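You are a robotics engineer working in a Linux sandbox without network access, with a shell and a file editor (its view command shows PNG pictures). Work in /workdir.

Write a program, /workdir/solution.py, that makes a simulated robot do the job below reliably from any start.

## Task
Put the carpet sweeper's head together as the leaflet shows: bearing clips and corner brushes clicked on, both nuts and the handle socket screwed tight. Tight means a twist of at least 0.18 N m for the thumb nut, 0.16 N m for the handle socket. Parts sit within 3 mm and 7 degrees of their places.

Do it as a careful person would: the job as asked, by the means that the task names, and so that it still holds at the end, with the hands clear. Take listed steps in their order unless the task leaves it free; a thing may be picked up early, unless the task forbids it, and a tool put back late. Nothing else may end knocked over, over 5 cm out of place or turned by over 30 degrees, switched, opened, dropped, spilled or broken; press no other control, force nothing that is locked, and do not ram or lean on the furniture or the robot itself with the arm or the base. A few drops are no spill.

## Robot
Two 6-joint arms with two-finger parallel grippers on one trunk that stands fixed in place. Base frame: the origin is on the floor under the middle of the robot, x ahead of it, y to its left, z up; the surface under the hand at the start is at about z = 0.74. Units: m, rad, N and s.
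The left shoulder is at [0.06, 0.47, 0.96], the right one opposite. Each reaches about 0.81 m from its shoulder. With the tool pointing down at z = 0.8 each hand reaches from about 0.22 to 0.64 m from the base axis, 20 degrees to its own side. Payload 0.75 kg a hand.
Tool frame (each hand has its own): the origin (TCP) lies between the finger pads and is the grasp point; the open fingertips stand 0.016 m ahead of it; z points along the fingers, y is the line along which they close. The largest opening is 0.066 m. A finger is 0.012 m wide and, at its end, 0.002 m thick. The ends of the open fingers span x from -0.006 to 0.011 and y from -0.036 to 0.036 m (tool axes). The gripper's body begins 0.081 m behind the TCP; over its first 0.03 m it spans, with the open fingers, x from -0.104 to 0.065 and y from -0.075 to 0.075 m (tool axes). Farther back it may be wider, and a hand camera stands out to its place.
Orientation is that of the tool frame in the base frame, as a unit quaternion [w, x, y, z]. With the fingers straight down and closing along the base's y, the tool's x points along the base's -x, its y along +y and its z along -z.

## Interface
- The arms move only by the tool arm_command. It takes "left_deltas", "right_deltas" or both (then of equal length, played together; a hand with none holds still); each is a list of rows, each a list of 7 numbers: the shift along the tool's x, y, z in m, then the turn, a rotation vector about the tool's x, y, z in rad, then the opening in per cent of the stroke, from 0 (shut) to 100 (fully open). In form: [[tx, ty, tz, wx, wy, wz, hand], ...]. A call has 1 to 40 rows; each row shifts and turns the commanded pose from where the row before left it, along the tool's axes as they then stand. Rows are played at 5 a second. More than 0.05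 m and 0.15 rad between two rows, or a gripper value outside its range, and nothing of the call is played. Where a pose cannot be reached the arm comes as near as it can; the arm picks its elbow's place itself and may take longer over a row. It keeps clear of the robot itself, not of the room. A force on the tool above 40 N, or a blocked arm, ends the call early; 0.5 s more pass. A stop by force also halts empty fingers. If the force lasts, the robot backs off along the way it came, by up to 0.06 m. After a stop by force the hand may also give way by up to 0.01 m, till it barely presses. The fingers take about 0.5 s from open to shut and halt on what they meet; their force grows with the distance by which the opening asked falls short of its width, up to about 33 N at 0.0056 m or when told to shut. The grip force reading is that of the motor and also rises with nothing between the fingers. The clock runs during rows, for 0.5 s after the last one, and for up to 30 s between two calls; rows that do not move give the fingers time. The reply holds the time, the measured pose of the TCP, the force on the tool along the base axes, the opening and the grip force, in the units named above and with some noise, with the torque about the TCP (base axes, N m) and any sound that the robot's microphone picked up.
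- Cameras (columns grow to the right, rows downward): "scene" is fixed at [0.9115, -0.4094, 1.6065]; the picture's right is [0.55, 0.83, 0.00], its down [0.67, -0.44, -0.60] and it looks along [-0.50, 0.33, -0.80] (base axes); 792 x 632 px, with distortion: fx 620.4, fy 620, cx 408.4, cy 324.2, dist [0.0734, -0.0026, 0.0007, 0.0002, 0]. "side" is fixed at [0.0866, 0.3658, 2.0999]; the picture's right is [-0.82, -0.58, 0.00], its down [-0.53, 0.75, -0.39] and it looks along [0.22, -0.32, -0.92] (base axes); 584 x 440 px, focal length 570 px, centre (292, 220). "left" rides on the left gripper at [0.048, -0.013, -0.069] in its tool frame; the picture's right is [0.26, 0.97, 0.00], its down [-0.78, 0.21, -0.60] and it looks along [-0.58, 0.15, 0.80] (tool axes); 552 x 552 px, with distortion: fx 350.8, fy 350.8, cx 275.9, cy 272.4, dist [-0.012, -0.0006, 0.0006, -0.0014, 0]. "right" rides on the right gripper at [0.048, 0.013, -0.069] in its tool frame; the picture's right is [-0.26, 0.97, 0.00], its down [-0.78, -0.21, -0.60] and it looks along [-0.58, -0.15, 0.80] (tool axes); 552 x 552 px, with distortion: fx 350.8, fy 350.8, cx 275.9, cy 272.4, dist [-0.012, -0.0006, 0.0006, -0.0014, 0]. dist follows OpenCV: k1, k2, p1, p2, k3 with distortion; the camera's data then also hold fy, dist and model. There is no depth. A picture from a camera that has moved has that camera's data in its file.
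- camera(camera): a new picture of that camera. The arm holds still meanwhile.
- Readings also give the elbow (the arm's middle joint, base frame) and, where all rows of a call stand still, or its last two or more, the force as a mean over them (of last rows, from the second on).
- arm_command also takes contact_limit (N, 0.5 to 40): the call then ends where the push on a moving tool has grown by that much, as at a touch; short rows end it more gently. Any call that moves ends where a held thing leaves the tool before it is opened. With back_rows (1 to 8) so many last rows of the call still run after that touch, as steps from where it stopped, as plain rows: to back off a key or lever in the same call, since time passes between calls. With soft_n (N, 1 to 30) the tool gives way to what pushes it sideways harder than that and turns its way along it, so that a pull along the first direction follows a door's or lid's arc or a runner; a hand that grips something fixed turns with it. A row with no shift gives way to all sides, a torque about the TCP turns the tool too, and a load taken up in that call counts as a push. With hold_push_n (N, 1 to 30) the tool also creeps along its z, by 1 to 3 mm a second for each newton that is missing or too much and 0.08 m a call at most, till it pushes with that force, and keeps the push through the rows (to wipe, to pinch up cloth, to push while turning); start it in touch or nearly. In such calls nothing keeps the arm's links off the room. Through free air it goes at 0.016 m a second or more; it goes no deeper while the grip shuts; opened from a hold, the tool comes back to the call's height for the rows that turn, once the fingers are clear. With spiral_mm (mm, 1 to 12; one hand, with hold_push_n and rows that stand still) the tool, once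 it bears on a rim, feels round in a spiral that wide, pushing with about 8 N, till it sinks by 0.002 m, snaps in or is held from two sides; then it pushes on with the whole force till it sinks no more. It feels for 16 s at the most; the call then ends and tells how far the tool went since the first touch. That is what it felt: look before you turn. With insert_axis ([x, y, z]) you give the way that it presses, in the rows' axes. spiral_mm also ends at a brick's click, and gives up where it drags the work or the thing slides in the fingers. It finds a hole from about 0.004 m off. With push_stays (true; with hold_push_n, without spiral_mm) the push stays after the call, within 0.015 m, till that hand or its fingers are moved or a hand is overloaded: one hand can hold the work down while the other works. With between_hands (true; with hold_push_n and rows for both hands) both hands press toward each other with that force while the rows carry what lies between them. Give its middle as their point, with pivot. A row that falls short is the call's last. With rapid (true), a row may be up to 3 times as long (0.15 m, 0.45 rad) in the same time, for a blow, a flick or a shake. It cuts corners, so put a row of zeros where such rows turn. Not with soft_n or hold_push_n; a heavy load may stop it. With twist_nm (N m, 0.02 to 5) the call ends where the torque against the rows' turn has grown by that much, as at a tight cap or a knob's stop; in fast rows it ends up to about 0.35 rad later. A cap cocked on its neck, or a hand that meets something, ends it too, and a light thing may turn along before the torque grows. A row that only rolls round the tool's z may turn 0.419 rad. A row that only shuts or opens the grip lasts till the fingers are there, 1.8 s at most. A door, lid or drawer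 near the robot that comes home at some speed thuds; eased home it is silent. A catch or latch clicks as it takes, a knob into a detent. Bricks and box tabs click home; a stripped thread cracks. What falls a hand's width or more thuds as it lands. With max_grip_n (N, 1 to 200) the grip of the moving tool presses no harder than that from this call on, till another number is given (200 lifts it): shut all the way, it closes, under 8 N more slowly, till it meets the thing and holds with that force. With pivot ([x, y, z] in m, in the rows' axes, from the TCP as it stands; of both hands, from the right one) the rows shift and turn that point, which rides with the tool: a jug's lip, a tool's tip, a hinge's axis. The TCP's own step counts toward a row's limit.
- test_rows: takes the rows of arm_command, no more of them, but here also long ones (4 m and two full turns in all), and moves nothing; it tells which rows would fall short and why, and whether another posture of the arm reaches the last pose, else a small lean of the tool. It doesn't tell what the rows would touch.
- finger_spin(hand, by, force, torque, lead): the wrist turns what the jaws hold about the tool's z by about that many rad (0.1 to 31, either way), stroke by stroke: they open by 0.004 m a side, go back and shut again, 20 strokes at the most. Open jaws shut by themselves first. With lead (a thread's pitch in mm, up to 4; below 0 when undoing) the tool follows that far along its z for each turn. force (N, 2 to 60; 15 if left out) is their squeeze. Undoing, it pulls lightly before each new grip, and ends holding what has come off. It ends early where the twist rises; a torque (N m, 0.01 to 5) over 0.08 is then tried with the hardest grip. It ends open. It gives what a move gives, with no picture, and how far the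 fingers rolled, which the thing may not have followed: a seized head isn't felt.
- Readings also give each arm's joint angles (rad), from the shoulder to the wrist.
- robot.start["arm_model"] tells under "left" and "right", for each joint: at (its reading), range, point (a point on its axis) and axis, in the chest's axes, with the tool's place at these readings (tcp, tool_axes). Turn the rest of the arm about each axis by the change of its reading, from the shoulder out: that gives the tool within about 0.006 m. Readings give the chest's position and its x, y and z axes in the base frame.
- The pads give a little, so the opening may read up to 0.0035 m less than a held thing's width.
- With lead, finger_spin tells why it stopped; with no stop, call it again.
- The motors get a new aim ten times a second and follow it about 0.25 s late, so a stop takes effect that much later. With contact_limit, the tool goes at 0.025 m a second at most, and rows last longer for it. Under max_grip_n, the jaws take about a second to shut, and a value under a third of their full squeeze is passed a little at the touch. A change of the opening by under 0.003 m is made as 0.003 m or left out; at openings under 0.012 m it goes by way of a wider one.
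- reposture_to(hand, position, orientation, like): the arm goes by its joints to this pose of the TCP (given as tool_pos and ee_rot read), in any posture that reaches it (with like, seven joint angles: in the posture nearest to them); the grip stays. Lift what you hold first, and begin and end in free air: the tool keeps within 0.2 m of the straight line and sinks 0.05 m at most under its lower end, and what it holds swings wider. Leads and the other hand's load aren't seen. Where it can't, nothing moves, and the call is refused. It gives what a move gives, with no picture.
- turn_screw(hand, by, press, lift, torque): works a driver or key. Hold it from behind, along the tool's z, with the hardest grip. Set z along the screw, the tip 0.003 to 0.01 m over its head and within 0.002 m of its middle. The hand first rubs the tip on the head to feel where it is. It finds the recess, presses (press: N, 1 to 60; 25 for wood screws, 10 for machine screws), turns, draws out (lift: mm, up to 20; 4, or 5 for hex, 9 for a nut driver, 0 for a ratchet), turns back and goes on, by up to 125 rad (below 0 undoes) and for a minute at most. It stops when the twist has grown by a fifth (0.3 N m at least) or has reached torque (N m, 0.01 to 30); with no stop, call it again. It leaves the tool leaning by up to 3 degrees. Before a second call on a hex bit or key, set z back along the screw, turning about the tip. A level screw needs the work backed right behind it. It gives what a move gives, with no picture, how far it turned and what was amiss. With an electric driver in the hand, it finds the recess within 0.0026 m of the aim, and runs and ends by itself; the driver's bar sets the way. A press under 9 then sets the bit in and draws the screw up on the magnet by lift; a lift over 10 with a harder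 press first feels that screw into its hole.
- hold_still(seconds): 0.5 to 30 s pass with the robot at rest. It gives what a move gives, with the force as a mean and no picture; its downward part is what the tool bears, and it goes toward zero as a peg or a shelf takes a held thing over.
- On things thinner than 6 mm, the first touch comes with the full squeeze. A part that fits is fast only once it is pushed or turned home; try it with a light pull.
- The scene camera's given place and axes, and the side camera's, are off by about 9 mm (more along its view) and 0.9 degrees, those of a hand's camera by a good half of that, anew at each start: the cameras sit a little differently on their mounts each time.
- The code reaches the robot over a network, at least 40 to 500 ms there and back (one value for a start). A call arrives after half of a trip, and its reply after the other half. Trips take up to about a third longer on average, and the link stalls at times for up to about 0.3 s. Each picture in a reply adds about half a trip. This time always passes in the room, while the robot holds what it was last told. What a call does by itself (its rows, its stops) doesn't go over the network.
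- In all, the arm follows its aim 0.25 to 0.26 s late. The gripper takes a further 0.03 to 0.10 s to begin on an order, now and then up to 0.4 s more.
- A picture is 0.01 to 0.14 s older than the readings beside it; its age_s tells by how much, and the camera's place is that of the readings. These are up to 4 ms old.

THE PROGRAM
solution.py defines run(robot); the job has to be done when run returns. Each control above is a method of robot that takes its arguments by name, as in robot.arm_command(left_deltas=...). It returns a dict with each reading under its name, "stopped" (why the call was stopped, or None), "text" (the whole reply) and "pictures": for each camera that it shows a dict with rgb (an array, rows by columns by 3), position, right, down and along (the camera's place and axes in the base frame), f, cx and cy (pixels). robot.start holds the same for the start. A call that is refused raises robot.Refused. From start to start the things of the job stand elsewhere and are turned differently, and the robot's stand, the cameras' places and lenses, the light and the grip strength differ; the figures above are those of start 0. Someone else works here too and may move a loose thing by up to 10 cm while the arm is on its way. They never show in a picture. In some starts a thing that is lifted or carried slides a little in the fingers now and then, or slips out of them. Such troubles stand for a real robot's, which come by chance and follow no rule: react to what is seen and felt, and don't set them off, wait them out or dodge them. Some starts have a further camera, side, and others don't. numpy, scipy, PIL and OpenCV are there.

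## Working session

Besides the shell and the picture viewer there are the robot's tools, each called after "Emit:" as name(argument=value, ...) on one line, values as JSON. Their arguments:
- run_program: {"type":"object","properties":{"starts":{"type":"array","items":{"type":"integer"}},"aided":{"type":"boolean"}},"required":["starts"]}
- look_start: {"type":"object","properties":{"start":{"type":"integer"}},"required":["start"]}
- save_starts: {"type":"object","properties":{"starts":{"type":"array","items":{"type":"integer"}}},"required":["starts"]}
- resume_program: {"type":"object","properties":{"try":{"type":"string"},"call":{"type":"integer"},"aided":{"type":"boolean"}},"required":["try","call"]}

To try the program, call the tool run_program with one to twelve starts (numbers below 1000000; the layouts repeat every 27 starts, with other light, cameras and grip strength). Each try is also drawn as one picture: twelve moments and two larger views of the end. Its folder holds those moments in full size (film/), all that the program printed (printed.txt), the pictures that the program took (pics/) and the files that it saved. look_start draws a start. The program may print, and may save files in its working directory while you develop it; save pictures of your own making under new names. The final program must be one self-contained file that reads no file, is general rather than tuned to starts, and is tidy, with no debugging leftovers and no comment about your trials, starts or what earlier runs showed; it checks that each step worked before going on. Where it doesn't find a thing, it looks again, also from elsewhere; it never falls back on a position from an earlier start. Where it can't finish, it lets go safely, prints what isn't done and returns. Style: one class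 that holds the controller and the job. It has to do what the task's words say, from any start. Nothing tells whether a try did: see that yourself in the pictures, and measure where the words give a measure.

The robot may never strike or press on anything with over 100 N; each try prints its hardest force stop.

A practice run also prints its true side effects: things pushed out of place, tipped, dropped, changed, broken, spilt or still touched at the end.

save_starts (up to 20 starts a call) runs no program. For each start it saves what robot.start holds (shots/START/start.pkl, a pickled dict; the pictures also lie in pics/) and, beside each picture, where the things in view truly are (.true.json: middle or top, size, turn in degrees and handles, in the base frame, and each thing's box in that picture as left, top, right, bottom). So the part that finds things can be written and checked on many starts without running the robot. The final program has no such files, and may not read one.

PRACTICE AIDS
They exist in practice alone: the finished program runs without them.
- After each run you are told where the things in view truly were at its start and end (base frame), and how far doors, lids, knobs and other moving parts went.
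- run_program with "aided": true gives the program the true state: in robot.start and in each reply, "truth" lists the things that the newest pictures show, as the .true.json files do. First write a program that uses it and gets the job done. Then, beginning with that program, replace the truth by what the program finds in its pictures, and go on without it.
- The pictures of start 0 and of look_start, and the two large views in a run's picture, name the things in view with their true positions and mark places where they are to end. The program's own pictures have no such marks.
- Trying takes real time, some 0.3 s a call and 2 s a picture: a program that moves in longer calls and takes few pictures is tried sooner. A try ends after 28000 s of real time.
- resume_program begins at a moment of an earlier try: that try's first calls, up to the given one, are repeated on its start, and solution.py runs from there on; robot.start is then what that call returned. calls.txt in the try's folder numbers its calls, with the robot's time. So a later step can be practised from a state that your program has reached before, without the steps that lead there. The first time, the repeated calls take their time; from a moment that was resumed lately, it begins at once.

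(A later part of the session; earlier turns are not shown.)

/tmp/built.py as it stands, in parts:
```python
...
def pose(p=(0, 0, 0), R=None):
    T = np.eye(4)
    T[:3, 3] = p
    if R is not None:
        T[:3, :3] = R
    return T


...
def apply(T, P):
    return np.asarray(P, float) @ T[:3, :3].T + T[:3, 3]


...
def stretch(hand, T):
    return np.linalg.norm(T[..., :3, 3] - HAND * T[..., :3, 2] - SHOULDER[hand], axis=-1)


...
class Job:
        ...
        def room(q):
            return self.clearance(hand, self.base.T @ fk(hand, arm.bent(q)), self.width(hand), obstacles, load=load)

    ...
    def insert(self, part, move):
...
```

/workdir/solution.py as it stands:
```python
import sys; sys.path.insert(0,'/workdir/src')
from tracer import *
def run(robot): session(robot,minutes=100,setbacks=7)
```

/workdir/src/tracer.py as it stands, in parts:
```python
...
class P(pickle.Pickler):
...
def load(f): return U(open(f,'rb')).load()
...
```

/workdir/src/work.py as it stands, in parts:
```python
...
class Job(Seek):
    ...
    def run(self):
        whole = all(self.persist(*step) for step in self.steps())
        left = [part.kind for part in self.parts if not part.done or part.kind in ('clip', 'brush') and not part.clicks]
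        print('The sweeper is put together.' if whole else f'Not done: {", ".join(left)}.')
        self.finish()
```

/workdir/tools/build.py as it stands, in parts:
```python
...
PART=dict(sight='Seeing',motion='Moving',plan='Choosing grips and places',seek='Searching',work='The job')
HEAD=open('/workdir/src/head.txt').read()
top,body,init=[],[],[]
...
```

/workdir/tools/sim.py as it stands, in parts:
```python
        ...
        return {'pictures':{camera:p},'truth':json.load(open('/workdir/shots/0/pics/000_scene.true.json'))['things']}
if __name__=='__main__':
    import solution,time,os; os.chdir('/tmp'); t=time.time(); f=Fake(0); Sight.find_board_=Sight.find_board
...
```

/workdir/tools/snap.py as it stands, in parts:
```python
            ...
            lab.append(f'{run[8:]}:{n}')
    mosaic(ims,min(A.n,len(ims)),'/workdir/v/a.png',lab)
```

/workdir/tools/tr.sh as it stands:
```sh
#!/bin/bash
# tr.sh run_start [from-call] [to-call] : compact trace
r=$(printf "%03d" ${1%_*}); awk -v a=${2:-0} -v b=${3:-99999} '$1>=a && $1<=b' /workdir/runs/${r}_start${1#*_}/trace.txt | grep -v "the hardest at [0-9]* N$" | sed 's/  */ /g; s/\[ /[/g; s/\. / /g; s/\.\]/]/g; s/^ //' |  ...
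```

```bash
cd /workdir; cat src/sight.py src/belief.py; cat src/models.py
```

```text
from scipy.spatial.transform import Rotation
from belief import *
from vision import *
from models import *
from detect import *

HANDS = ('right', 'left')
LENS = {hand: pose([0.0478, s * 0.0128, -0.0692], rot(rotvec(np.array(
    [[-s * 0.2557, 0.9667, 0], [-0.776, -s * 0.205, -0.5966], [-0.5766, -s * 0.1535, 0.8025]]).T)))
    for hand, s in zip(HANDS, (1, -1))}


class Sight:
    def __init__(self, robot):
        self.robot, self.reply, self.belief = robot, robot.start, Belief()
        self.focus = None
        self.rng = np.random.default_rng(0)
        reset = self.belief.reset
        self.board = Body('board', np.eye(4), shape=SHAPES['board'])
        place = pose([-0.56, 0.025, -0.748])
        vague = spread([0.07, 0.07, 0.006], [0.003, 0.003, 0.05])
        self.base = reset(Body('base', place), carried(place) @ vague @ carried(place).T)
        self.room = Body('room', np.eye(4), shape=SHAPES['room'])
        self.platform = Body('platform', np.eye(4), self.base, SHAPES['platform'])
        self.frame = reset(Body('frame', np.eye(4), shape=SHAPES['frame']), spread([7e-4, 7e-4, 2e-4], [0.001, 0.001, 0.005]))
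        self.arm, self.lens, self.palm, self.fingers = {}, {}, {}, {}
        self.parts = [reset(Part(name), spread(0.1, 1)) for name, kind in KINDS.items() for _ in kind.seats]
        for hand in HANDS:
            arm = self.arm[hand] = reset(Arm(hand, self.base, ik(hand, self.measured(hand))), Arm.DOUBT)
            self.lens[hand] = reset(Body('lens', LENS[hand], arm), spread([0.0035, 0.0035, 0.006], 0.006))
            self.palm[hand] = Body('palm', np.eye(4), arm, SHAPES['palm'])
            self.fingers[hand] = [Body('finger', np.eye(4), arm, SHAPES[side]) for side in BOTH]
        self.take(robot.start)

    def measured(self, hand):
        return pose(self.reply[hand + '_tool_pos'], quat_matrix(self.reply[hand + '_ee_rot']))

    def listen(self, reply):
        """Counts the clicks that the part in focus makes."""
        if self.focus:
            self.focus.clicks += sum(reply['text'].partition('heard:')[2].count(sound) for sound in ('snap', 'click'))
        return reply

    def take(self, reply):
        """Takes in the readings of a reply."""
        self.reply = self.listen(reply)
        for hand in HANDS:
            self.belief.move(self.arm[hand], ik(hand, self.measured(hand)))
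            for finger, side in zip(self.fingers[hand], BOTH):
                finger.local = pose([0, side * reply[hand + '_width'] / 2, 0])
        return reply

    def bodies(self):
        hands = [body for hand in HANDS for body in (*self.fingers[hand], self.palm[hand])]
        return [self.board, self.frame, *(part for part in self.parts if part.known), *hands, self.room, self.platform]

    def picture(self, hand):
        return View(self.listen(self.robot.camera(camera=hand))['pictures'][hand], self.lens[hand])

    def align(self, view, body, least=0.3, slack=None, loose=None):
        """Corrects the belief by the body's edges, if enough of them are found; gives their share.

        With slack, the body (or else the loose one) may have been moved by about that much, if that fits clearly better.
        """
        J, others = self.belief.jacobian(body, view.lens), [b for b in self.bodies() if b is not body]
        before = J @ self.belief.P @ J.T + spread(1.5e-4, 0.001)
        step, after, support = view.fit(body, others, before)
        if slack is not None and support is not None:
            share = J[:, self.belief.at[loose or body]]
            wider = before + share @ slack @ share.T
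            moved = view.fit(body, others, wider)
            if (moved[2] or 0) > max(support + (0.12 if loose else 0.04), least):
                self.belief.loosen(loose or body, slack)
                before, (step, after, support) = wider, moved
        if support is not None and support > least:
            self.belief.update(J, before, step, after)
        return support

    def find_lens(self, view, hand):
        """Finds how the camera sits on its mount from the outline of the fingers."""
        shifts = np.mgrid[-12:12.1:1.5, -12:12.1:1.5, -18:18.1:3].reshape(3, -1).T / 1000
        grey, score = cv2.GaussianBlur(view.hue[..., 2], (0, 0), 1.5), 0
        for finger in self.fingers[hand]:
            edges = Edges(view, finger.shape, finger.T, self.fingers[hand], most=60)
            out = edges.normal * np.diff((edges.sides() != DARK) * 1.0, axis=0).T
            uv = view.pixels(edges.X - shifts[:, None])
            score += np.clip(sample(grey, uv + 4 * out) - sample(grey, uv - 4 * out), -0.2, 0.4).sum(1)
        J = self.belief.jacobian(view.lens, self.arm[hand])[:3]
        self.belief.measure(J, shifts[score.argmax()], np.diag([0.002, 0.002, 0.003]) ** 2)
        return all((self.align(view, finger) or 0) > 0.4 for finger in self.fingers[hand])

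    def find_board(self, view, hand):
        """Finds the board by the colours of its mat and of the frame, wherever it may lie."""
        uv = view.grid(14)
        uv = uv[np.isinf(view.cast(self.fingers[hand], view.rays(uv))[0])]
        like = np.exp(likeness(sample(view.hue, uv)[:, None], np.arange(12)))
        shares = np.full((3, 12), 0.02)
        shares[0, [TABLE, DARK, MAT]], shares[1, MAT], shares[2, [DARK, MAT]] = (0.6, 0.2, 0.003), 0.8, (0.7, 0.1)
        worth = np.log(like @ shares.T / like.sum(1, keepdims=True) + 0.01)
        J = self.belief.jacobian(self.board, view.lens)
        doubt = J @ self.belief.P @ J.T
        centre, width, rays, eye = np.zeros(6), 2 * doubt, view.rays(uv), view.T[:3, 3]
        for count in (1500, 600) + (300,) * 8:
            steps = self.rng.multivariate_normal(centre, width, count)
            R = Rotation.from_rotvec(steps[:, 3:]).as_matrix()
            d, e = rays @ R, (eye - steps[:, None, :3]) @ R
            mat, top = (np.abs(e[..., :2] + d[..., :2] * (z - e[..., 2:]) / np.minimum(d[..., 2:], -0.01) - [x, 0])
                        for x, z in ((-0.06, 0), (0, 0.025)))
            area = np.where((top < (0.098, 0.107)).all(2), 2, (mat < (0.18, 0.44)).all(2))
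            score = worth[np.arange(len(uv)), area].sum(1) / 6 - ((steps @ np.linalg.inv(doubt)) * steps).sum(1) / 2
            best = steps[np.argsort(-score)[:40]]
            centre, width = best.mean(0), 1.3 * np.cov(best.T) + 0.1 * width
        self.belief.measure(J, centre, spread(0.006, 0.02))
        return min(self.align(view, self.board) or 0, self.align(view, self.frame) or 0) > 0.35

    def shove(self):
        """By how much the base may seem to have moved when the board was pushed."""
        return carried(self.base.T) @ spread([0.003, 0.003, 5e-4], [0.001, 0.001, 0.008]) @ carried(self.base.T).T

    def see(self, hand):
        """Takes a picture and corrects the belief by all that it shows."""
        view = self.picture(hand)
        if self.reply[hand + '_width'] > 0.02:
            for finger in self.fingers[hand]:
                self.align(view, finger, 0.45)
        vague = np.trace(self.belief.doubt(view.lens)[3:, 3:]) > 0.02 ** 2
        support = self.align(view, self.board, 0.6)
        if (support or 1) <= 0.6:
            support = self.align(view, self.board, 0.4, self.shove(), self.base)
        if vague and (support or 1) <= 0.4:
            self.find_board(view, hand)
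        self.align(view, self.frame, 0.4)
        for part in sorted((part for part in self.parts if part.known), key=lambda part: -part.shape.radius):
            self.belief.loosen(part, spread(5e-5, 5e-4))
            self.track(view, part)
        return view

    def track(self, view, part):
        """Follows a part in a view. The socket's seams tell which way round it lies."""
        slack = None
        if part.parent in self.arm.values():
            slack = carried(part.local) @ spread([0.003, 2e-4, 0.003], [0.01, 0.12, 0.01]) @ carried(part.local).T
        elif part is self.focus:
            slack = spread([0.003, 0.003, 0.001], [0.03, 0.03, 0.08], part.T)
        part.support = self.align(view, part, 0.4, slack)
        if (part.support or 0) > 0.4 and not part.parent:
            self.settle(part)
            if part.kind == 'socket':
                turned = part.T @ pose(R=rx(np.pi))
                part.sense += view.seams(part.T) - view.seams(turned)
                if part.sense < 0:
                    part.local, part.sense = turned, -part.sense
                    self.belief.reset(part, spread(0.001, 0.02))

    def settle(self, part):
        """A part that seems to lie about flat on the mat or on the table does lie flat there."""
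        flat = lying_flat(part.kind, part.T, 0.0025)
        if flat is not None:
            rows = np.kron(np.eye(2), flat[:3, :3])[2:5]
            self.belief.measure(rows @ self.belief.jacobian(part), rows @ gap(part.T, flat), np.diag([2e-4, 0.004, 0.004]) ** 2)

    def adopt(self, part, T, view, doubt=0.002):
        """Takes the part to lie at T, where the view shows it."""
        part.parent, part.local, part.known, part.sense = None, T, True, 0.0
        self.belief.reset(part, spread(doubt, min(25, 1 / part.shape.radius) * doubt))
        self.settle(part)
        self.track(view, part)

    def choose(self, pool, lost):
        """Gives each lost part the best of the pool's poses that no other part takes up."""
        chosen = {}
        for grade, kind, T in sorted(pool, key=lambda entry: -entry[0]):
            part = next((part for part in lost if part.kind == kind and part not in chosen), None)
            body = Body(kind, T, shape=SHAPES[kind])
            taken = [other for _, other in chosen.values()] + [other for other in self.parts if other.known]
            if part and grade > 0.75 and not any(body.overlaps(other) for other in taken):
                chosen[part] = grade, body
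        return chosen

    def within(self, P, anywhere):
        """Whether points are over the table where parts are laid out, or anywhere over it."""
        mat = np.abs(P[..., :2] - [-0.06, 0])
        P = apply(inv(self.room.T), P)
        table = (P[..., 0] > -0.29) & (P[..., 0] < np.where(anywhere & (np.abs(P[..., 1]) > 0.27), 0.3, 0.132)) & (P[..., 1] > -0.66) & (P[..., 1] < (0.66 if anywhere else 0.46))
        return table | np.all(mat < [0.19, 0.45], axis=-1)

    def stock(self, view, pool, lost, anywhere):
        """Adds to the pool where the view may show the lost parts, the large ones first."""
        for large in (True, False):
            kinds = {part.kind for part in lost if (part.shape.radius > 0.04 or part.kind == 'wheel') == large}
            if kinds:
                found = [body for _, body in self.choose(pool, lost).values() if body.kind not in kinds and not large]
                search = Search(view, self.bodies() + found)
                for kind in sorted(kinds):
                    for cradle in (T for T in KINDS[kind].cradles if view.shows(view.project(T[:3, 3]))):
                        grade, T = search.grade(kind, cradle)
                        pool += [(grade + 0.3, kind, cradle)] * int(grade > 0.7 and math.dist(T[:3, 3], cradle[:3, 3]) < 0.005)
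                    if anywhere or not KINDS[kind].cradles:
                        pool += [(grade, kind, T) for grade, T in search.find(kind, lambda P: self.within(P, anywhere))]
from shapes import *


class Arm(Body):
    """A tool frame. It truly lies off its reading by joint offsets, by sag and by a small rest."""

    REST = spread(0.0006, 0.003)
    DOUBT = block_diag(np.diag([0.03] * 6 + [0.003, 0.005, 0.015, 0.015]) ** 2, REST)

    def __init__(self, hand, base, q):
        super().__init__(hand, None, base)
        self.q, self.error = q, np.zeros(16)
        self.correct(0)

    def bent(self, q):
        """The true joint angles at the readings q."""
        return q + self.error[:6] + np.pad(self.error[6:10] * loads(self.kind, q)[1:5], 1)

    def correct(self, change):
        self.error += change
        self.local = fk(self.kind, self.bent(self.q)) @ step_of(self.error[10:])

    def effect(self):
        J = np.kron(np.eye(2), self.local[:3, :3].T) @ jacobian(self.kind, self.bent(self.q))
        return np.hstack([J, (J * loads(self.kind, self.q))[:, 1:5], np.eye(6)])

    def angles(self, T):
        """The readings at which the tool truly stands at T; NaN if there are none."""
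        q = ik(self.kind, inv(self.parent.T) @ T @ inv(step_of(self.error[10:])))
        return 2 * q - self.bent(q - self.error[:6]) - self.error[:6]


class Belief:
    """A Kalman filter over the unknowns of all bodies."""

    def __init__(self):
        self.at, self.P = {}, np.zeros((0, 0))

    def reset(self, body, doubt):
        """Takes the body's pose on its parent as known only so well, whatever was known before."""
        if body not in self.at:
            self.at[body] = slice(len(self.P), len(self.P) + len(doubt))
            self.P = np.pad(self.P, (0, len(doubt)))
        k = self.at[body]
        self.P[k] = self.P[:, k] = 0
        self.P[k, k] = doubt
        return body

    def loosen(self, body, doubt):
        self.P[self.at[body], self.at[body]] += doubt

    def jacobian(self, body, seen_from=None):
        """How the body's pose, as seen from another body, depends on the unknowns."""
        J = carried(body.local) @ self.jacobian(body.parent) if body.parent else np.zeros((6, len(self.P)))
        if body in self.at:
            J[:, self.at[body]] += body.effect()
        return J - carried(inv(seen_from.T) @ body.T) @ self.jacobian(seen_from) if seen_from else J

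    def doubt(self, body, seen_from=None):
        J = self.jacobian(body, seen_from)
        return J @ self.P @ J.T

    def attach(self, body, parent):
        """From now on the body rides on this parent."""
        J, k = self.jacobian(body, parent), self.at[body]
        self.P[k] = J @ self.P
        self.P[:, k] = self.P @ J.T
        body.local, body.parent = inv(parent.T) @ body.T if parent else body.T, parent

    def move(self, arm, q):
        """The arm stands at new readings; the farther it went, the less of its small rest still holds."""
        kept = math.exp(-np.linalg.norm(q - arm.q) / 0.5)
        k = slice(self.at[arm].stop - 6, self.at[arm].stop)
        self.P[k] *= kept
        self.P[:, k] *= kept
        self.P[k, k] += (1 - kept ** 2) * arm.REST
        arm.q = q
        arm.error[10:] *= kept
        arm.correct(0)

    def update(self, J, before, step, after):
        """A fit has moved the pose with the Jacobian J by step, and its doubt from before to after."""
        gain = self.P @ J.T @ np.linalg.inv(before)
        change = gain @ step
        self.P -= gain @ (before - after) @ gain.T
        self.P = (self.P + self.P.T) / 2
        for body, k in self.at.items():
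            body.correct(change[k])

    def measure(self, J, step, noise):
        """The pose with the Jacobian J was measured to lie a step away."""
        before = J @ self.P @ J.T + noise
        self.update(J, before, step, before * 0)
from shapes import *


def mirrored(solids, *axes):
    """The solids together with their mirror images along each of the axes."""
    for k in axes:
        solids = solids + [(corners * np.where(np.arange(3) == k, -1, 1), *rest) for corners, *rest in solids]
    return solids


def frame_solids():
    inner, outer = (70, 73.1), (97, 100)

    def wall(x0, x1, y, bevel):
        side = (x0, 24), (x1, 24), (x0, 32.8), (x1, 32.8), (x0 + 2.1, 34.9), (x1 - bevel, 34.9)
        return solid([(x, v, z) for x, z in side for v in y], DARK)

    quarter = [wall(35.4, 72, inner, 0), wall(35.4, 72, outer, 0), wall(3.4, 28.6, inner, 2.1),
               box((22.1, 24.1), (64, 70), (11.5, 34.9), DARK), box((29, 31), (64, 70), (11.5, 34.9), DARK)]
    end = [box((72.1, 88), (-100, 100), (10, 34.9), DARK), box((22.5, 72.1), (-70, 70), (10, 11.6), DARK),
           box((88, 91.8), (-103.8, 103.8), (12, 23.9), DARK),
           cylinder(2, (34.9, 60.8), 6.9, DARK, (80, 0)), cylinder(2, (60.8, 95.8), 2.9, STEEL, (80, 0))]
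    side = [box((-72.1, 72.1), inner, (10, 24), DARK), box((-72.1, 72.1), outer, (10, 24), DARK),
            wall(-28.6, 28.6, outer, 2.1), box((-88, 88), (100, 103.8), (12, 23.9), DARK),
            box((-86.9, -73.1), (100, 134), (10, 14.8), DARK), cylinder(2, (14.8, 26), 2.8, STEEL, (-80, 127))]
    return mirrored(quarter, 0, 1) + mirrored(end, 0) + mirrored(side, 1)


def board_solids():
    solids = [box((-240, 120), (-440, 440), (-0.4, 0), MAT), box((-240, 120), (-440, 440), (-8, -0.4), WOOD)]
    solids += mirrored([box((93, 101), (-84, 84), (0, 15.8), WOOD)], 0)
    solids += mirrored([box((-65, 65), (105, 113), (0, 15.8), WOOD)], 1)
    for s in BOTH:
        solids += [box((-44, -16), (y + s * 11.5, y + s * 15.5), (0, 28), WOOD) for y in (-220, -278, -336, -394)]
        solids += [box((46, 74), (-310 + s * 69.5, -310 + s * 73.5), (0, 28), WOOD),
                   box((-165, -125), (-60 + s * 45, -60 + s * 55), (0, 9.8), WOOD)]
        solids += [box((x + t * 2, x + t * 12), (160 + s * 58, 160 + s * 68), (0, 18), WOOD)
                   for x in (-145, -205) for t in BOTH]
    return solids


def pan_solids():
    levels = (17, 66.4, -21), (19, 68.5, 9)
    side = solid([(x - t, s * y, z) for x, y, z in levels for t in (0, 2.5) for s in BOTH], BLUE)
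    end = solid([(s * x, y - t, z) for x, y, z in levels for t in (0, 2.5) for s in BOTH], BLUE)
    middle = [box((-17, 17), (-66.4, 66.4), (-23, -21), BLUE), box((-15, 15), (-5.8, 5.8), (-21, 23), BLUE)]
    return middle + mirrored([side], 0) + mirrored([end], 1)


def clip_solids():
    leg = solid([(x, y, z) for x in (4.9, 11) for y, z in ((2, -6.7), (4.4, -6.7), (3.8, -14), (4.4, -14))], YELLOW)
    return [box((-11, 11), (-4.4, 4.4), (-6.7, 14), YELLOW)] + mirrored([leg], 0, 1)


def wheel_solids():
    return [hull(cylinder(1, (-7, 7), 21, DARK), cylinder(1, (-5, 5), 23, DARK)), cylinder(1, (-7.3, 7.3), 16, CREAM),
            cylinder(1, (-11.1, 11.1), 5.3, CREAM), cylinder(1, (-14.5, 14.5), 2.9, STEEL)]


def finger_solids(side):
    tip = [(x, side * y, z) for x, z in ((8.6, 16), (-1.35, 15.1)) for y in (0, 1.5)]
    waist = [(x, side * y, z) for x, z in ((18.2, -34), (-19.6, -34.9)) for y in (5, 23.9)]
    root = [(x, side * y, z) for x, z in ((27, -47), (30, -55), (26, -64), (-30, -58), (-27, -66)) for y in (6, 27)]
    return [solid(tip + waist, DARK), solid(waist + root, DARK, False),
            box((-25, 24), (side * 3, side * 27), (-82, -60), DARK, False)]


SHAPES = {name: Shape(solids) for name, solids in {
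    'board': board_solids(),
    'frame': frame_solids(),
    'roller': [cylinder(1, (-62.3, 62.3), 9, ANY, sharp=False), cylinder(1, (-80, 80), 2.9, STEEL),
               cylinder(1, (-61, 61), 19.8, ANY, sharp=False)] + mirrored([cylinder(1, (78.1, 92), 7.7, DARK)], 1),
    'clip': clip_solids(),
    'wheel': wheel_solids(),
    'pan': pan_solids(),
    'comb': [box((-3.5, 3.5), (-69, 69), (5, 20), GREY), box((-1.5, 1.5), (-57, 57), (-14, 5), ANY, False)]
            + mirrored([box((-1.5, 1.5), (57, 69), (-20, 5), GREY)], 1),
    'brush': [hull(cylinder(2, (-5, 9.3), 9, CREAM), cylinder(2, (-5, 11), 7.8, CREAM)), cylinder(2, (-11, -5), 17, BRISTLE, sharp=False)],
    'hood': [box((-92.3, 92.3), (-104.3, 104.3), (-24.5, 12), RED), box((-92.6, 92.6), (-17, 17), (12, 24.5), RED)]
            + mirrored([cylinder(2, (24, 24.7), 4, ANY, (80, 0))], 0),
    'yoke': [box((-12, 12), (-92, 92), (-17, -9.3), STEEL), cylinder(2, (-9.3, 2.7), 10.9, STEEL),
             cylinder(2, (2.7, 17), 3.1, STEEL)] + mirrored([cylinder(2, (-10, -9.1), 3.8, ANY, (0, 80))], 1),
    'nut': [cylinder(2, (-3, 6.8), 13, BRASS), cylinder(2, (-7, -3), 8, BRASS), cylinder(2, (-7.1, 7), 2.9, ANY)],
    'socket': [cylinder(2, (-40, 40), 12.2, DARK), cylinder(2, (-40.2, 0), 4.3, ANY), cylinder(2, (0, 40.2), 8.7, ANY)],
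    'palm': [box((-27, 27), (-75, 75), (-112, -81), DARK, False), box((36, 68), (-28, 28), (-100, -62), DARK, False),
             solid([(x, y, z) for x, z in ((-27, -112), (-90, -85), (-111, -125), (-70, -148), (-27, -135)) for y in (-25, 25)], DARK, False),
             box((-30, 30), (-33, 33), (-225, -112), DARK, False)],
    -1: finger_solids(-1),
    1: finger_solids(1),
}.items()}
SHAPES['room'] = Shape([box((-266, 450), (-665, 665), (-40, -8), TABLE, False), box((-280, -266), (-665, 665), (-40, -8), WOOD, False),
                        solid([(x, y, z) for x, z in ((160, -8), (310, 270), (400, -8)) for y in (-250, 250)], ANY, False),
                        box((-40, 260), (515, 665), (-8, 50), ANY, False), box((-900, 450), (-700, -665), (-8, 900), ANY, False)], 0.03)
SHAPES['platform'] = Shape([box((-150, 185), (-650, 650), (765, 835), DARK, False)], 0.03)


def on_mat(P):
    """How far inside the mat's edge points lie, as seen from above."""
    board = SHAPES['board']
    return np.minimum(P - board.low, board.high - P)[..., :2].min(-1)


def grips(width, yaw, leans, depths, points=((0, 0, 0),), middle=3.6):
    """Ways to hold a part, each as the tool's pose in the part's axes, the width held and a cost.

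    The fingers close along the part's y turned by yaw, lean about that line by up to so many degrees
    and reach one of the depths beyond one of the points, which lies at this middle along the tool's x.
    The first depth and point are the best.
    """
    turns = [rz(math.radians(yaw)) @ ry(math.radians(180 + lean)) for lean in range(-min(leans, 165), leans + 1, 15)]
    return [(pose((point + R @ [-middle, 0, depth - 16]) / 1000, R), width / 1000, 0.12 * i + 0.1 * math.dist(point, points[0]) / 20)
            for R in turns for i, depth in enumerate(depths) for point in points]


class Kind:
    """What is known of a kind of part; lengths are given in mm and angles in degrees.

    colour: the one to look for. fold: in how many turns about its z it is the same.
    rests: how it may lie on a flat top, as its tilts about x and y and the turn about the vertical after which
    it looks the same; it may be put down in the first so many (stands) of these ways.
    seats and cradles: where such parts belong and where they wait. entry: how far above its seat it first meets the rest.
    lean: how far the hand may lean at the seat.
    """

    def __init__(self, colour, fold, rests, stands, seats, entry, lean, holds, cradles=()):
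        self.colour, self.stands, self.entry, self.lean = colour, stands, entry / 1000, math.radians(lean)
        self.turns = np.array([pose(R=rz(2 * np.pi * i / fold)) for i in range(fold)])
        self.rests = [(rx(math.radians(x)) @ ry(math.radians(y)), period) for x, y, period in rests]
        self.seats, self.cradles = ([pose(np.array(p[:3]) / 1000, rz(math.radians(sum(p[3:])))) for p in ps] for ps in (seats, cradles))
        self.grips, self.widths, self.costs = map(np.array, zip(*holds))


KINDS = {
    'roller': Kind(WOOD, 2, [(0, 0, 180)], 0, [(0, 0, 27.5)], 10.5, 30, grips(40, 90, 45, (5,)), [(60, -310, 25)]),
    'clip': Kind(YELLOW, 2, [(90, 0, 360), (0, 0, 180), (180, 0, 180), (0, 90, 360)], 2, [(0, 71.5, 41.6), (0, -71.5, 41.6)],
                 7.5, 45, grips(22, 90, 180, (6, 2.5, -0.5), [(0, 0, 5)])),
    'wheel': Kind(DARK, 2, [(0, 0, 180), (68, 0, 360)], 0, [(x, y, 27) for y in (85, -85) for x in (32, -32)], 13.5, 30,
                  grips(14.6, 0, 45, (-10.5,)), [(-30.5, y, 25) for y in (-220, -278, -336, -394)]),
    'pan': Kind(BLUE, 2, [(0, 0, 180), (0, 94, 360)], 1, [(51.5, 0, 34.6), (-51.5, 0, 34.6)], 23.5, 30,
                grips(11.6, 0, 60, (6,), [(0, 0, 14)])),
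    'comb': Kind(GREY, 2, [(0, 0, 180), (0, 87, 360)], 0, [(26.5, 0, 37.8), (-26.5, 0, 37.8)], 17.2, 30,
                 grips(7, 90, 30, (4,), [(0, y, 15) for y in (0, 22, -22)]), [(-145, 160, 22.7), (-205, 160, 22.7)]),
    'brush': Kind(CREAM, 24, [(0, 0, 0), (180, 0, 0), (120, 0, 360)], 1, [(-80, 127, 25.8), (-80, -127, 25.8)],
                  11.5, 15, grips(18, 0, 45, (5, 2), [(0, 0, 4)])),
    'hood': Kind(RED, 2, [(0, 0, 180)], 1, [(0, 0, 51.5)], 35, 45, grips(34, 0, 45, (4, 1.5), [(0, 0, 18)])),
    'yoke': Kind(STEEL, 2, [(0, 0, 180), (0, 108, 360)], 1, [(0, 0, 93, 90)], 19.8, 15,
                 grips(24, 90, 30, (3,), [(0, 0, -12.5)]), [(-145, -60, 27)]),
    'nut': Kind(BRASS, 24, [(0, 0, 0), (90, 0, 360), (180, 0, 0)], 1, [(80, 0, 90.7), (-80, 0, 90.7)], 12.1, 0,
                grips(26, 0, 60, (3.5,), [(0, 0, 2)], 0)),
    'socket': Kind(DARK, 24, [(90, 0, 360), (0, 0, 0), (180, 0, 0)], 2, [(0, 0, 135.7)], 14.3, 0,
                   grips(24.4, 0, 135, (8,), [(0, 0, z) for z in (15, 28, 0)], 0)),
}


class Part(Body):
    """A part of the sweeper. It is known while its place is, and done once it sits where it belongs."""

    def __init__(self, kind):
        super().__init__(kind, np.eye(4), shape=SHAPES[kind])
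        self.known = self.done = False
        self.support, self.threaded, self.sense, self.clicks = None, None, 0.0, 0
```

```bash
cd /workdir; python tools/build.py; ls runs | tail -15; cat src/kin.py | sed -n 60,136p; cat src/head.txt
```

```text
028_start0
029_start0
030_start0
031_start0
032_start0
033_start101
033_start102
033_start103
033_start104
033_start106
033_start109
033_start110
033_start111
033_start114
033_start116
    D = inv(A) @ B
    return np.concatenate([D[:3, 3], rotvec(D[:3, :3])])

def carried(T):
    """Turns a small step of a frame into that of a pose T which rides on it."""
    A = np.kron(np.eye(2), T[:3, :3].T)
    A[:3, 3:] = T[:3, :3].T @ np.cross(np.eye(3), T[:3, 3]).T
    return A

def spread(shift, turn, T=np.eye(4)):
    """Covariance of a step from T by so many m and rad, along and about the outer axes."""
    root = np.kron(np.eye(2), T[:3, :3].T) * np.concatenate([np.ones(3) * shift, np.ones(3) * turn])
    return root @ root.T

def level(T):
    """The pose without its height and its tilts."""
    return pose([*T[:2, 3], 0], rz(math.atan2(T[1, 0], T[0, 0])))

def planar(before, after):
    """The level motion that takes two points most nearly to two others."""
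    a, b = np.diff(before, axis=0)[0], np.diff(after, axis=0)[0]
    R = rz(math.atan2(b[1], b[0]) - math.atan2(a[1], a[0]))
    return pose((np.mean(after, axis=0) - R @ np.mean(before, axis=0)) * [1, 1, 0], R)

UPPER, FORE, HAND = math.hypot(0.3, 0.06), 0.3, 0.2
CRANK = math.atan2(0.06, 0.3)
SHOULDER = {'left': np.array([0.06, 0.47, 0.96]), 'right': np.array([0.06, -0.47, 0.96])}
LOW = np.array([-3.05, -1.81, CRANK, -3.05, -1.83, -3.05])
HIGH = np.array([3.05, 1.22, 3.1, 3.05, 2.19, 3.05])
FLANGE = ry(np.pi / 2)

def chain(hand, q):
    """Tool pose, and the points and axes of the six joints."""
    s = SHOULDER[hand]
    R0 = rz(q[0])
    elbow = s + R0 @ ry(q[1]) @ np.array([0.06, 0, 0.3])
    R2 = R0 @ ry(q[1] + q[2] - np.pi / 2)
    wrist = elbow + R2[:, 0] * FORE
    R3 = R2 @ rx(q[3])
    R4 = R3 @ ry(q[4])
    T = pose(wrist + R4[:, 0] * HAND, R4 @ rx(q[5]) @ FLANGE)
    return T, np.array([s, s, elbow, wrist, wrist, wrist]), np.array([R0[:, 2], R0[:, 1], R0[:, 1], R2[:, 0], R3[:, 1], R4[:, 0]])

def fk(hand, q):
    return chain(hand, q)[0]

def jacobian(hand, q):
    T, P, A = chain(hand, q)
    return np.vstack([np.cross(A, T[:3, 3] - P).T, A.T])

def loads(hand, q):
    """Torque of the arm's own weight about each joint, in N m."""
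    T, P, A = chain(hand, q)
    hand_at = P[3] + 0.45 * (T[:3, 3] - P[3]) - 0.015 * T[:3, 0]
    weights = ((P[1] + P[2]) / 2, 7.85, 2), ((P[2] + P[3]) / 2, 7.36, 3), (hand_at, 7.85, 6)
    return sum(w * (np.arange(6) < n) * ((p[0] - P[:, 0]) * A[:, 1] - (p[1] - P[:, 1]) * A[:, 0]) for p, w, n in weights)

def stretch(hand, T):
    return np.linalg.norm(T[..., :3, 3] - HAND * T[..., :3, 2] - SHOULDER[hand], axis=-1)

def ik(hand, T):
    """Joint angles for tool poses, with the elbow up; NaN where they are out of reach."""
    w, d = T[..., :3, 3] - HAND * T[..., :3, 2] - SHOULDER[hand], stretch(hand, T)
    d = np.where((d > 0.12) & (d < UPPER + FORE), d, np.nan)
    bend = np.arccos((d * d - UPPER ** 2 - FORE ** 2) / (2 * UPPER * FORE))
    rise = np.arcsin(w[..., 2] / d) + np.arctan2(FORE * np.sin(bend), UPPER + FORE * np.cos(bend))
    turn, dip = np.arctan2(w[..., 1], w[..., 0]), bend - rise
    ahead = np.stack([np.cos(turn) * np.cos(dip), np.sin(turn) * np.cos(dip), -np.sin(dip)], -1)
    left = np.stack([-np.sin(turn), np.cos(turn), 0 * turn], -1)
    M = np.stack([ahead, left, np.cross(ahead, left)], -2) @ T[..., :3, :3]
    return np.stack([turn, np.pi / 2 - CRANK - rise, bend + CRANK, np.arctan2(M[..., 1, 2], -M[..., 2, 2]),
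                     np.arccos(np.clip(M[..., 0, 2], -1, 1)), np.arctan2(M[..., 0, 1], -M[..., 0, 0])], -1)

def reaches(hand, T, margin=0.0):
    """Whether the arm gets to tool poses, well within its joints' ranges and short of being stretched."""
    q, room = ik(hand, T), 0.06 + margin * np.array([5, 2, 2, 15, 5, 15])
    return np.all((q > LOW + room) & (q < HIGH - room), axis=-1) & (q[..., 4] > 0.2 + 10 * margin) & (stretch(hand, T) < 0.594 - margin)
"""Puts the head of a carpet sweeper together.

All things are known by their shapes. The hand cameras lay these on the edges in their pictures, and a Kalman filter
keeps the poses of the board, the parts, the cameras and the soft arms. Poses are 4 x 4 matrices in the axes of the
board, with the origin on the mat under the middle of the sweeper's frame. The board is slid to where the right arm
reaches all seats from above, the parts are fitted in the order of the leaflet, and the board is slid back.
"""
import collections
import contextlib
import copy
import itertools
import math

import cv2
import numpy as np
from scipy.linalg import block_diag
from scipy.spatial import ConvexHull
from scipy.spatial.transform import Rotation
```

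Emit:
run_program(starts=[110], aided=true)

```text
start 110: the program ran to its end; ended at 1695 s after 1100 calls; force stops 0; side effects: none; picture: runs/034_start110/film.png
truly, at the start (base frame, m): brush roller middle [0.67, -0.335, 0.773], turned 0.0 degrees; sweeper wheel middle [0.579, -0.245, 0.773], turned 0.0 degrees; sweeper wheel middle [0.579, -0.303, 0.773], turned 0.0 degrees; fluff pan middle [0.472, 0.315, 0.771], turned -90.0 degrees; brush comb middle [0.465, 0.135, 0.771], turned -90.0 degrees; sweeper wheel middle [0.579, -0.361, 0.773], turned 0.0 degrees; sweeper wheel middle [0.579, -0.419, 0.773], turned 0.0 degrees; fluff pan middle [0.356, 0.354, 0.768], turned -95.0 degrees; brush comb middle [0.405, 0.135, 0.771], turned -90.0 degrees; sweeper hood middle [0.62, 0.275, 0.772], turned -90.0 degrees; handle yoke middle [0.465, -0.085, 0.775], turned 0.0 degrees; bearing clip middle [0.49, -0.255, 0.762], turned -90.0 degrees; corner brush middle [0.457, -0.387, 0.759], turned 38.0 degrees; thumb nut middle [0.363, -0.063, 0.751], turned 83.0 degrees; bearing clip middle [0.471, -0.228, 0.752], turned 77.0 degrees; corner brush middle [0.417, -0.46, 0.759], turned 13.0 degrees
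truly, at the end (base frame, m): brush roller middle [0.613, -0.028, 0.775], turned -1.0 degrees; sweeper wheel middle [0.646, 0.055, 0.775], turned -1.0 degrees; sweeper wheel middle [0.582, 0.056, 0.775], turned -1.0 degrees; fluff pan middle [0.56, -0.027, 0.783], turned -91.0 degrees; brush comb middle [0.639, -0.029, 0.785], turned -91.0 degrees; sweeper wheel middle [0.644, -0.115, 0.775], turned -1.0 degrees; sweeper wheel middle [0.579, -0.114, 0.775], turned -1.0 degrees; fluff pan middle [0.664, -0.03, 0.783], turned 89.0 degrees; brush comb middle [0.585, -0.029, 0.785], turned -91.0 degrees; sweeper hood middle [0.613, -0.028, 0.799], turned 89.0 degrees; handle yoke middle [0.612, -0.03, 0.841], turned 89.0 degrees; bearing clip middle [0.614, 0.042, 0.79], turned 89.0 degrees; corner brush middle [0.531, -0.155, 0.774], turned 9.0 degrees; thumb nut middle [0.693, -0.03, 0.839], turned 83.0 degrees; corner brush middle [0.534, 0.099, 0.774], turned 59.0 degrees; thumb nut middle [0.533, -0.028, 0.839], turned 86.0 degrees
Setback: the comb does not go in.
The sweeper is put together.
```

```bash
cd /workdir; cp solution.py old/fallback_034.py; ls runs/033_start102/snap | grep step; ls runs/033_start103/snap | grep step; ls runs/033_start104/snap | grep step;  ls runs/033_start106/snap | grep step; W=150 tools/tr.sh 33_102 | tail -40
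```

```text
step1.pkl
step1.pkl
step10.pkl
step11.pkl
step12.pkl
step13.pkl
step14.pkl
step2.pkl
step3.pkl
step4.pkl
step5.pkl
step6.pkl
step7.pkl
step8.pkl
step9.pkl
step1.pkl
step10.pkl
step2.pkl
step3.pkl
step4.pkl
step5.pkl
step6.pkl
step7.pkl
step8.pkl
step9.pkl
step1.pkl
step2.pkl
step3.pkl
step4.pkl
step5.pkl
254 419 see r b0.70 f0.00 nut s0.70 [-161.7 -194.2 7.2] t0
255 421 shift r miss [-0 -0.6 -0.4] F [1 1 3] w41.8 
256 421 see r b0.73 f0.00 nut s0.75 [-162.3 -194.3 7.3] t0
257 422 shift r miss [1.2 -0.4 -0.2] F [10 6 -4] w41.8 
258 422 see r b0.74 f0.00 nut s0.71 [-162.2 -194.2 7.3] t0
259 425 grip r 0.0 -> 26.0
260 427 shift r miss [0.3 0.1 1.8] F [0 0 -6] w26.0 
260 427 put nut@[-162 -195 34]t0 r>[-170 -202 7]
263 429 see r b0.72 f0.00 nut s0.72 [-170.6 -201.3 34.7] t2 in hand [0.8 0 14.4]
264 432 shift r miss [0.2 0.4 0.1] F [2 2 3] w26.0 
265 432 see r b0.73 f0.00 nut s0.68 [-170 -201.7 12.4] t0 in hand [0.9 0.1 14.2]
266 434 shift r miss [0.9 -0.1 0.7] F [3 2 10] w26.0 
266 434 release nut@[-169 -202 7]t0 r>[-170 -202 7]
267 435 grip r 36.0 -> 36.0
268 438 shift r miss [0.8 0.3 0.7] F [-1 -1 -5] w36.0 
269 438 see r b0.73 f0.00 nut s0.74 [-168.8 -202.4 7.2] t0
269 438 TROUBLE no way to bring the clip to its seat
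269 438 withdraw
271 442 seek None
271 442 tidy
271 442 plan nut@[-169 -202 7]t0 r>[-170 -202 7] lean 0 0 goal tilt 0 cpu 0.4
271 442 pick nut@[-169 -202 7]t0 r>[-170 -202 7]
274 447 see r b0.74 f0.00 nut s0.79 [-168.7 -201.7 7.3] t0
275 450 shift r miss [-0.7 -0.7 -0.5] F [1 0 3] w41.8 
276 450 see r b0.71 f0.00 nut s0.74 [-168.8 -201.7 7.2] t0
277 452 shift r miss [0.5 0.4 0.7] F [2 1 3] w41.8 
278 452 see r b0.75 f0.00 nut s0.76 [-168.9 -201.4 7.3] t0
279 454 grip r 0.0 -> 25.4
280 456 shift r miss [0.1 1.5 -0.4] F [-0 -0 -5] w25.4 
280 456 put nut@[-168 -200 32]t0 r>[-170 -202 7]
283 460 see r b0.70 f0.00 nut s0.72 [-169.6 -202.4 33.9] t2 in hand [0 0.1 14.2]
284 462 shift r miss [-0 0.7 -0.3] F [2 0 2] w25.4 
285 462 see r b0.74 f0.00 nut s0.70 [-170.3 -201.4 11.7] t0 in hand [0.1 0.2 14.1]
286 465 shift r miss [-0.5 0.5 0.9] F [-0 0 6] w25.1 
286 465 release nut@[-171 -202 8]t0 r>[-170 -202 7]
287 466 grip r 36.0 -> 36.3
288 468 shift r miss [1.5 0.1 0.9] F [1 1 -5] w36.3 
289 468 see r b0.71 f0.00 nut s0.74 [-169.7 -201.8 7.2] t0
289 468 TROUBLE no way to bring the clip to its seat
289 468 an.py", line 121, in plan | raise Trouble(f'no way to bring the {part.kind} to its seat') | motion.Trouble: no way to bring the clip to its se
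```

```bash
cd /workdir; cat > tools/top.py <<'F'
import sys; sys.path.insert(0,'/workdir/src')
from tracer import *
def last(run):
    import glob
    r,s=run.split('_'); d=f'/workdir/runs/{int(r):03d}_start{s}/snap/'
    n=max(int(f.split('/')[-1][:-4]) for f in glob.glob(d+'[0-9]*.pkl'))
    return load(d+f'{n}.pkl')[0]
def top(j,k=700):
    im=np.full((int(.75*k),int(1.4*k),3),255,np.uint8); B=inv(j.base.T)
    px=lambda P:np.column_stack([(0.7-P[:,1])*k,(0.9-P[:,0])*k]).astype(np.int32)
    for hand,c in (('left',(200,255,200)),('right',(255,220,200))):
        g=np.mgrid[.15:.9:.006,-.7:.7:.006,.78:.781].reshape(3,-1).T
        T=np.tile(pose(R=ry(np.pi)),(len(g),1,1)); T[:,:3,3]=g
        ok=(stretch(hand,T)<.582)&(stretch(hand,T)>.576)|(abs(g[:,0]-.255)<.003)
        for p in px(g[ok]): cv2.circle(im,tuple(map(int,p)),2,c,-1)
    for b in [j.board,j.frame,j.platform]+[p for p in j.parts if p.known]:
        cv2.polylines(im,[cv2.convexHull(px(apply(B@b.T,b.shape.corners)))],True,(0,0,0),1)
        if isinstance(b,Part) and not b.done: cv2.putText(im,b.kind[:3],tuple(map(int,px(apply(B,b.T[None,:3,3]))[0])),0,.4,(0,0,255))
    R=B@j.room.T
    cv2.polylines(im,[px(apply(R,np.array([[-.28,-.665,0],[.45,-.665,0],[.45,.665,0],[-.28,.665,0]])))],True,(255,0,0),1)
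    return im
if __name__=='__main__':
    ims=[top(last(a),520) for a in sys.argv[1:]]
    if len(ims)%2: ims.append(ims[0]*0)
    cv2.imwrite('/workdir/v/a.png',np.vstack([np.hstack(ims[i:i+2]) for i in range(0,len(ims),2)]))
F
python tools/top.py 33_102 33_103 33_104 33_106
```

```text
(no output)
```

View /workdir/v/a.png

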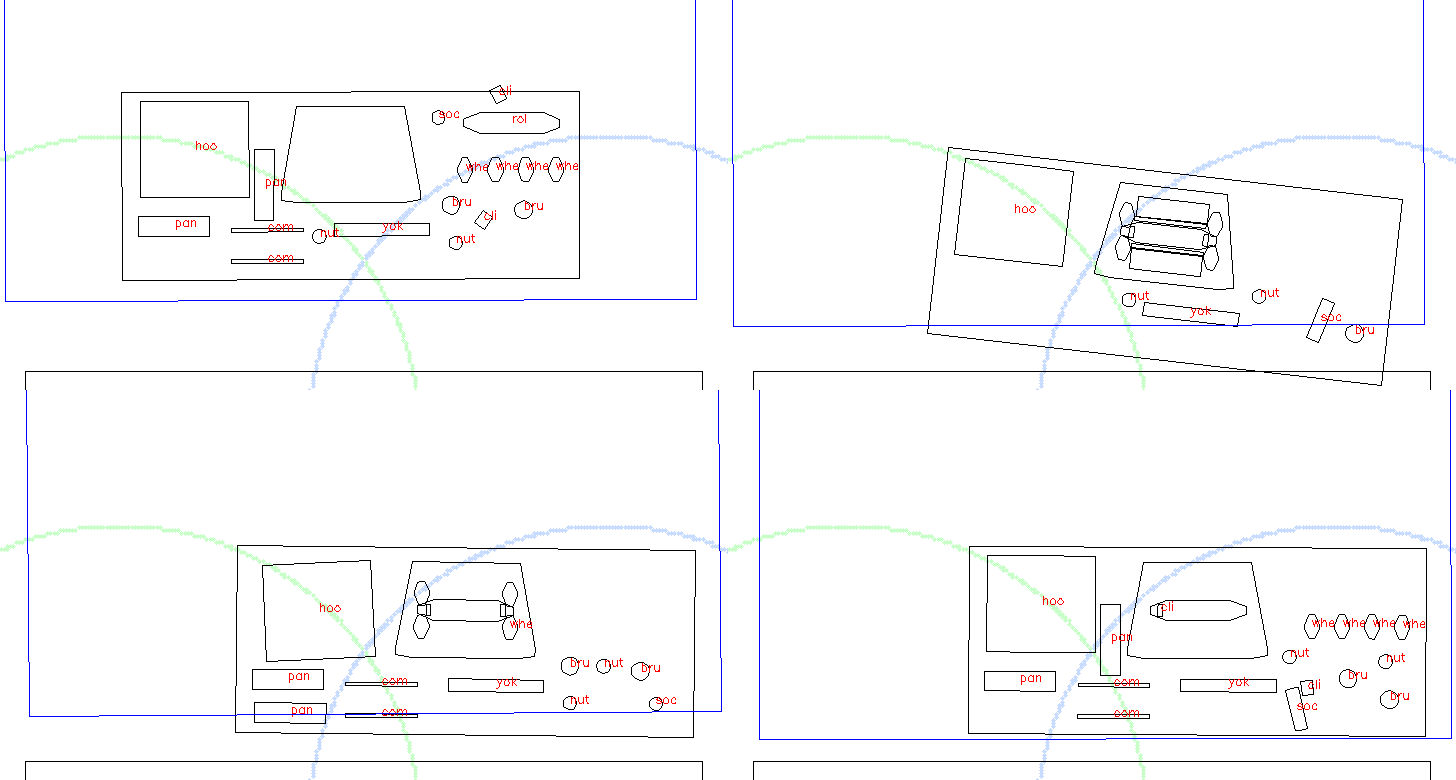

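```bash
cd /workdir; grep -h "fell short\|falls short\|nearer\|itself" runs/033_start101/trace.txt | cut -c1-400; W=200 tools/tr.sh 33_101 664 674;  W=200 tools/tr.sh 33_101 920 930; cat src/dev.py | head -40
```

```text
 670  1049    TROUBLE an arm fell short
 926  1437    TROUBLE an arm fell short
664 1043 shift r miss [0.7 -0.2 -0.3] F [2 0 3] w42.2 
665 1043 see r b0.69 f0.00 nut s0.74 [31.2 -168.9 7.3] t0
666 1044 shift r miss [-0.8 0.5 0.3] F [3 0 3] w42.2 
667 1044 see r b0.67 f0.00 nut s0.74 [31.1 -168.8 7.3] t0
668 1046 grip r 0.0 -> 25.7
669 1048 !! arm_command stopped in row 6 (right hand): the held thing left the tool
670 1049 TROUBLE an arm fell short
670 1049 withdraw
672 1052 grip r 8.0 -> 7.9
673 1053 seek [31 -167 34]
920 1428 see r b0.74 f0.00 socket s0.64 [-177.3 -250.6 12.2] t90
921 1429 shift r miss [0.1 0.3 0.3] F [-3 0 2] w39.8 
922 1429 see r b0.77 f0.00 socket s0.64 [-177.3 -250.6 12.2] t90
923 1431 grip r 0.0 -> 24.0
924 1432 shift r miss [0.2 -1.1 -0.7] F [-2 0 -9] w24.0 
924 1432 put socket@[-177 -252 36]t90 r>[-122 -226 12]
925 1436 !! arm_command stopped in row 9 (right hand): the held thing left the tool
926 1437 TROUBLE an arm fell short
926 1437 withdraw
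928 1439 grip r 8.0 -> 7.9
929 1440 seek [-134 -230 38]
import pickle, time
import numpy as np
from kin import *
np.set_printoptions(precision=4,suppress=True,linewidth=170)
CAM={'left':pose([0.0478,-0.0128,-0.0692],np.array([[0.2557,0.9667,0],[-0.776,0.205,-0.5966],[-0.5766,0.1535,0.8025]]).T),
     'right':pose([0.0478,0.0128,-0.0692],np.array([[-0.2557,0.9667,0],[-0.776,-0.205,-0.5966],[-0.5766,-0.1535,0.8025]]).T)}
for h in CAM: CAM[h][:3,:3]=rot(rotvec(CAM[h][:3,:3]))
HULL=np.array([[x,y,z] for x in(-0.104,0.065) for y in(-.075,.075) for z in(-.081,-.13)]+[[0,.036,.016],[0,-.036,.016]])
def tool(p,tilt,head,roll=0):
    "tool leaning by tilt toward heading; roll 0: camera underneath"
    return pose(p,rz(head)@ry(np.pi-tilt)@rz(roll))
def reachable(h,T,m=0.598):
    q=ik(h,T)
    return q is not None and stretch(h,T)<m and np.all(q>LOW+.05) and np.all(q<HIGH-.05) and q[4]>0.15
def look_pose(h,target,dirn,dist,zmin=0.85):
    best=None; rng=np.random.default_rng(0); target=np.array(target); dirn=unit(dirn)
    for i in range(6000):
        a=unit(dirn+rng.normal(size=3)*rng.choice([.05,.2,.5])); d=dist*np.exp(rng.normal()*.2)
        r=rng.uniform(-np.pi,np.pi)
        x=unit(np.cross(a,[.01,.02,1])); R=np.array([x,np.cross(a,x),a]).T@rz(r)@rx(-0.25)
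        T=pose(target-a*d,R)@inv(CAM[h])
        if apply(T,HULL)[:,2].min()<zmin or not reachable(h,T): continue
        q=ik(h,T)
        c=(1-a@dirn)*8+np.log(d/dist)**2*4+0.01*q[5]**2+0.02*q[3]**2
        if best is None or c<best[0]: best=(c,T)
    return best[1]
class Dev:
    def __init__(s,robot):
        s.robot=robot; s.r=robot.start; s.log=[]; s.g={}
        s.cmd={h:s.meas(h) for h in('left','right')}
        for h in s.cmd: s.g[h]=min(100,s.r[h+'_width']/0.066*100)
    def meas(s,h): return pose(s.r[h+'_tool_pos'],quat_matrix(s.r[h+'_ee_rot']))
    def qm(s,h): return np.delete(s.r[h+'_joint angles'],2)*SIGN[h]
    def rows(s,h,Ts,g):
        rows=[];C=s.cmd[h]
        for T in Ts:
            D=inv(C)@T; rows.append([float(x) for x in [*D[:3,3],*rotvec(D[:3,:3]),g]]); C=T
        return rows
    def play(s,h,Ts,g=None,quiet=False,**kw):
        if g is not None: s.g[h]=g
```

```bash
cd /workdir; W=170 tools/tr.sh 33_109 955 1060 | grep -v "shift\|grip\|roll" | head -70
```

```text
959 1452 see r b0.78 f0.00 
959 1452 stroke False [1.1 -0.6 5 ] [-0 -0.3 6.9] s0.55 [([0.525, -0.16, 0.839], -179.0)]
961 1454 see r b0.81 f0.00 
963 1455 see r b0.80 f0.00 
970 1462 twist 0.42 0.0234
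974 1465 see r b0.79 f0.00 
974 1465 stroke FIRM False [1.2 -0.6 4.9] [-0 -0.4 6.9] s0.54 [([0.524, -0.161, 0.839], -179.0)]
975 1467 TROUBLE the socket does not sit right
975 1467 withdraw
978 1471 seek None
978 1471 install socket [0 0 136]
978 1471 screw socket@[-0 -1 141]t1
981 1473 see r b0.76 f0.00 
983 1476 see r b0.81 f0.00 
985 1477 see r b0.81 f0.00 
989 1482 !! arm_command stopped in row 2 (right hand): the torque grew by the amount asked ([0.08, -0.13, -0.19], 0.0241)
994 1485 see r b0.79 f0.00 
994 1485 stroke False [1.2 -0.6 4.9] [-0 -0.4 6.9] s0.56 [([0.524, -0.161, 0.839], -179.0)]
996 1487 see r b0.80 f0.00 
998 1488 see r b0.82 f0.00 
1001 1492 twist 0.35 0.0236
1005 1494 see r b0.80 f0.00 
1005 1494 stroke FIRM False [1.2 -0.6 4.8] [-0 -0.4 6.9] s0.55 [([0.524, -0.161, 0.839], -179.0)]
1006 1497 TROUBLE the socket does not sit right
1006 1497 withdraw
1009 1501 seek None
1009 1501 install socket [0 0 136]
1009 1501 screw socket@[-0 -1 141]t1
1012 1503 see r b0.76 f0.00 
1014 1506 see r b0.82 f0.00 
1018 1510 !! arm_command stopped in row 2 (right hand): the torque grew by the amount asked ([-0.07, 0.11, -0.26], 0.0242)
1023 1514 see r b0.80 f0.00 
1023 1514 stroke False [1.2 -0.6 4.6] [-0.1 -0.4 6.9] s0.54 [([0.524, -0.161, 0.839], -179.0)]
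1025 1516 see r b0.82 f0.00 
1029 1520 twist 0.37 0.0236
1033 1523 see r b0.81 f0.00 
1033 1523 stroke FIRM False [1.2 -0.6 4.8] [-0.1 -0.4 6.9] s0.56 [([0.524, -0.161, 0.839], -179.0)]
1034 1526 TROUBLE the socket does not sit right
1034 1526 withdraw
1037 1530 seek None
1037 1530 install socket [0 0 136]
1037 1530 screw socket@[-0 -1 141]t1
1040 1532 see r b0.77 f0.00 
1042 1534 see r b0.81 f0.00 
1044 1536 see r b0.82 f0.00 
1048 1540 !! arm_command stopped in row 2 (right hand): the torque grew by the amount asked ([-0.02, 0.11, -0.19], 0.0239)
1053 1544 see r b0.80 f0.00 
1053 1544 stroke False [1.1 -0.6 4.7] [-0.1 -0.4 6.9] s0.56 [([0.524, -0.161, 0.839], -179.0)]
1055 1546 see r b0.82 f0.00 
1059 1550 twist 0.37 0.0236
```

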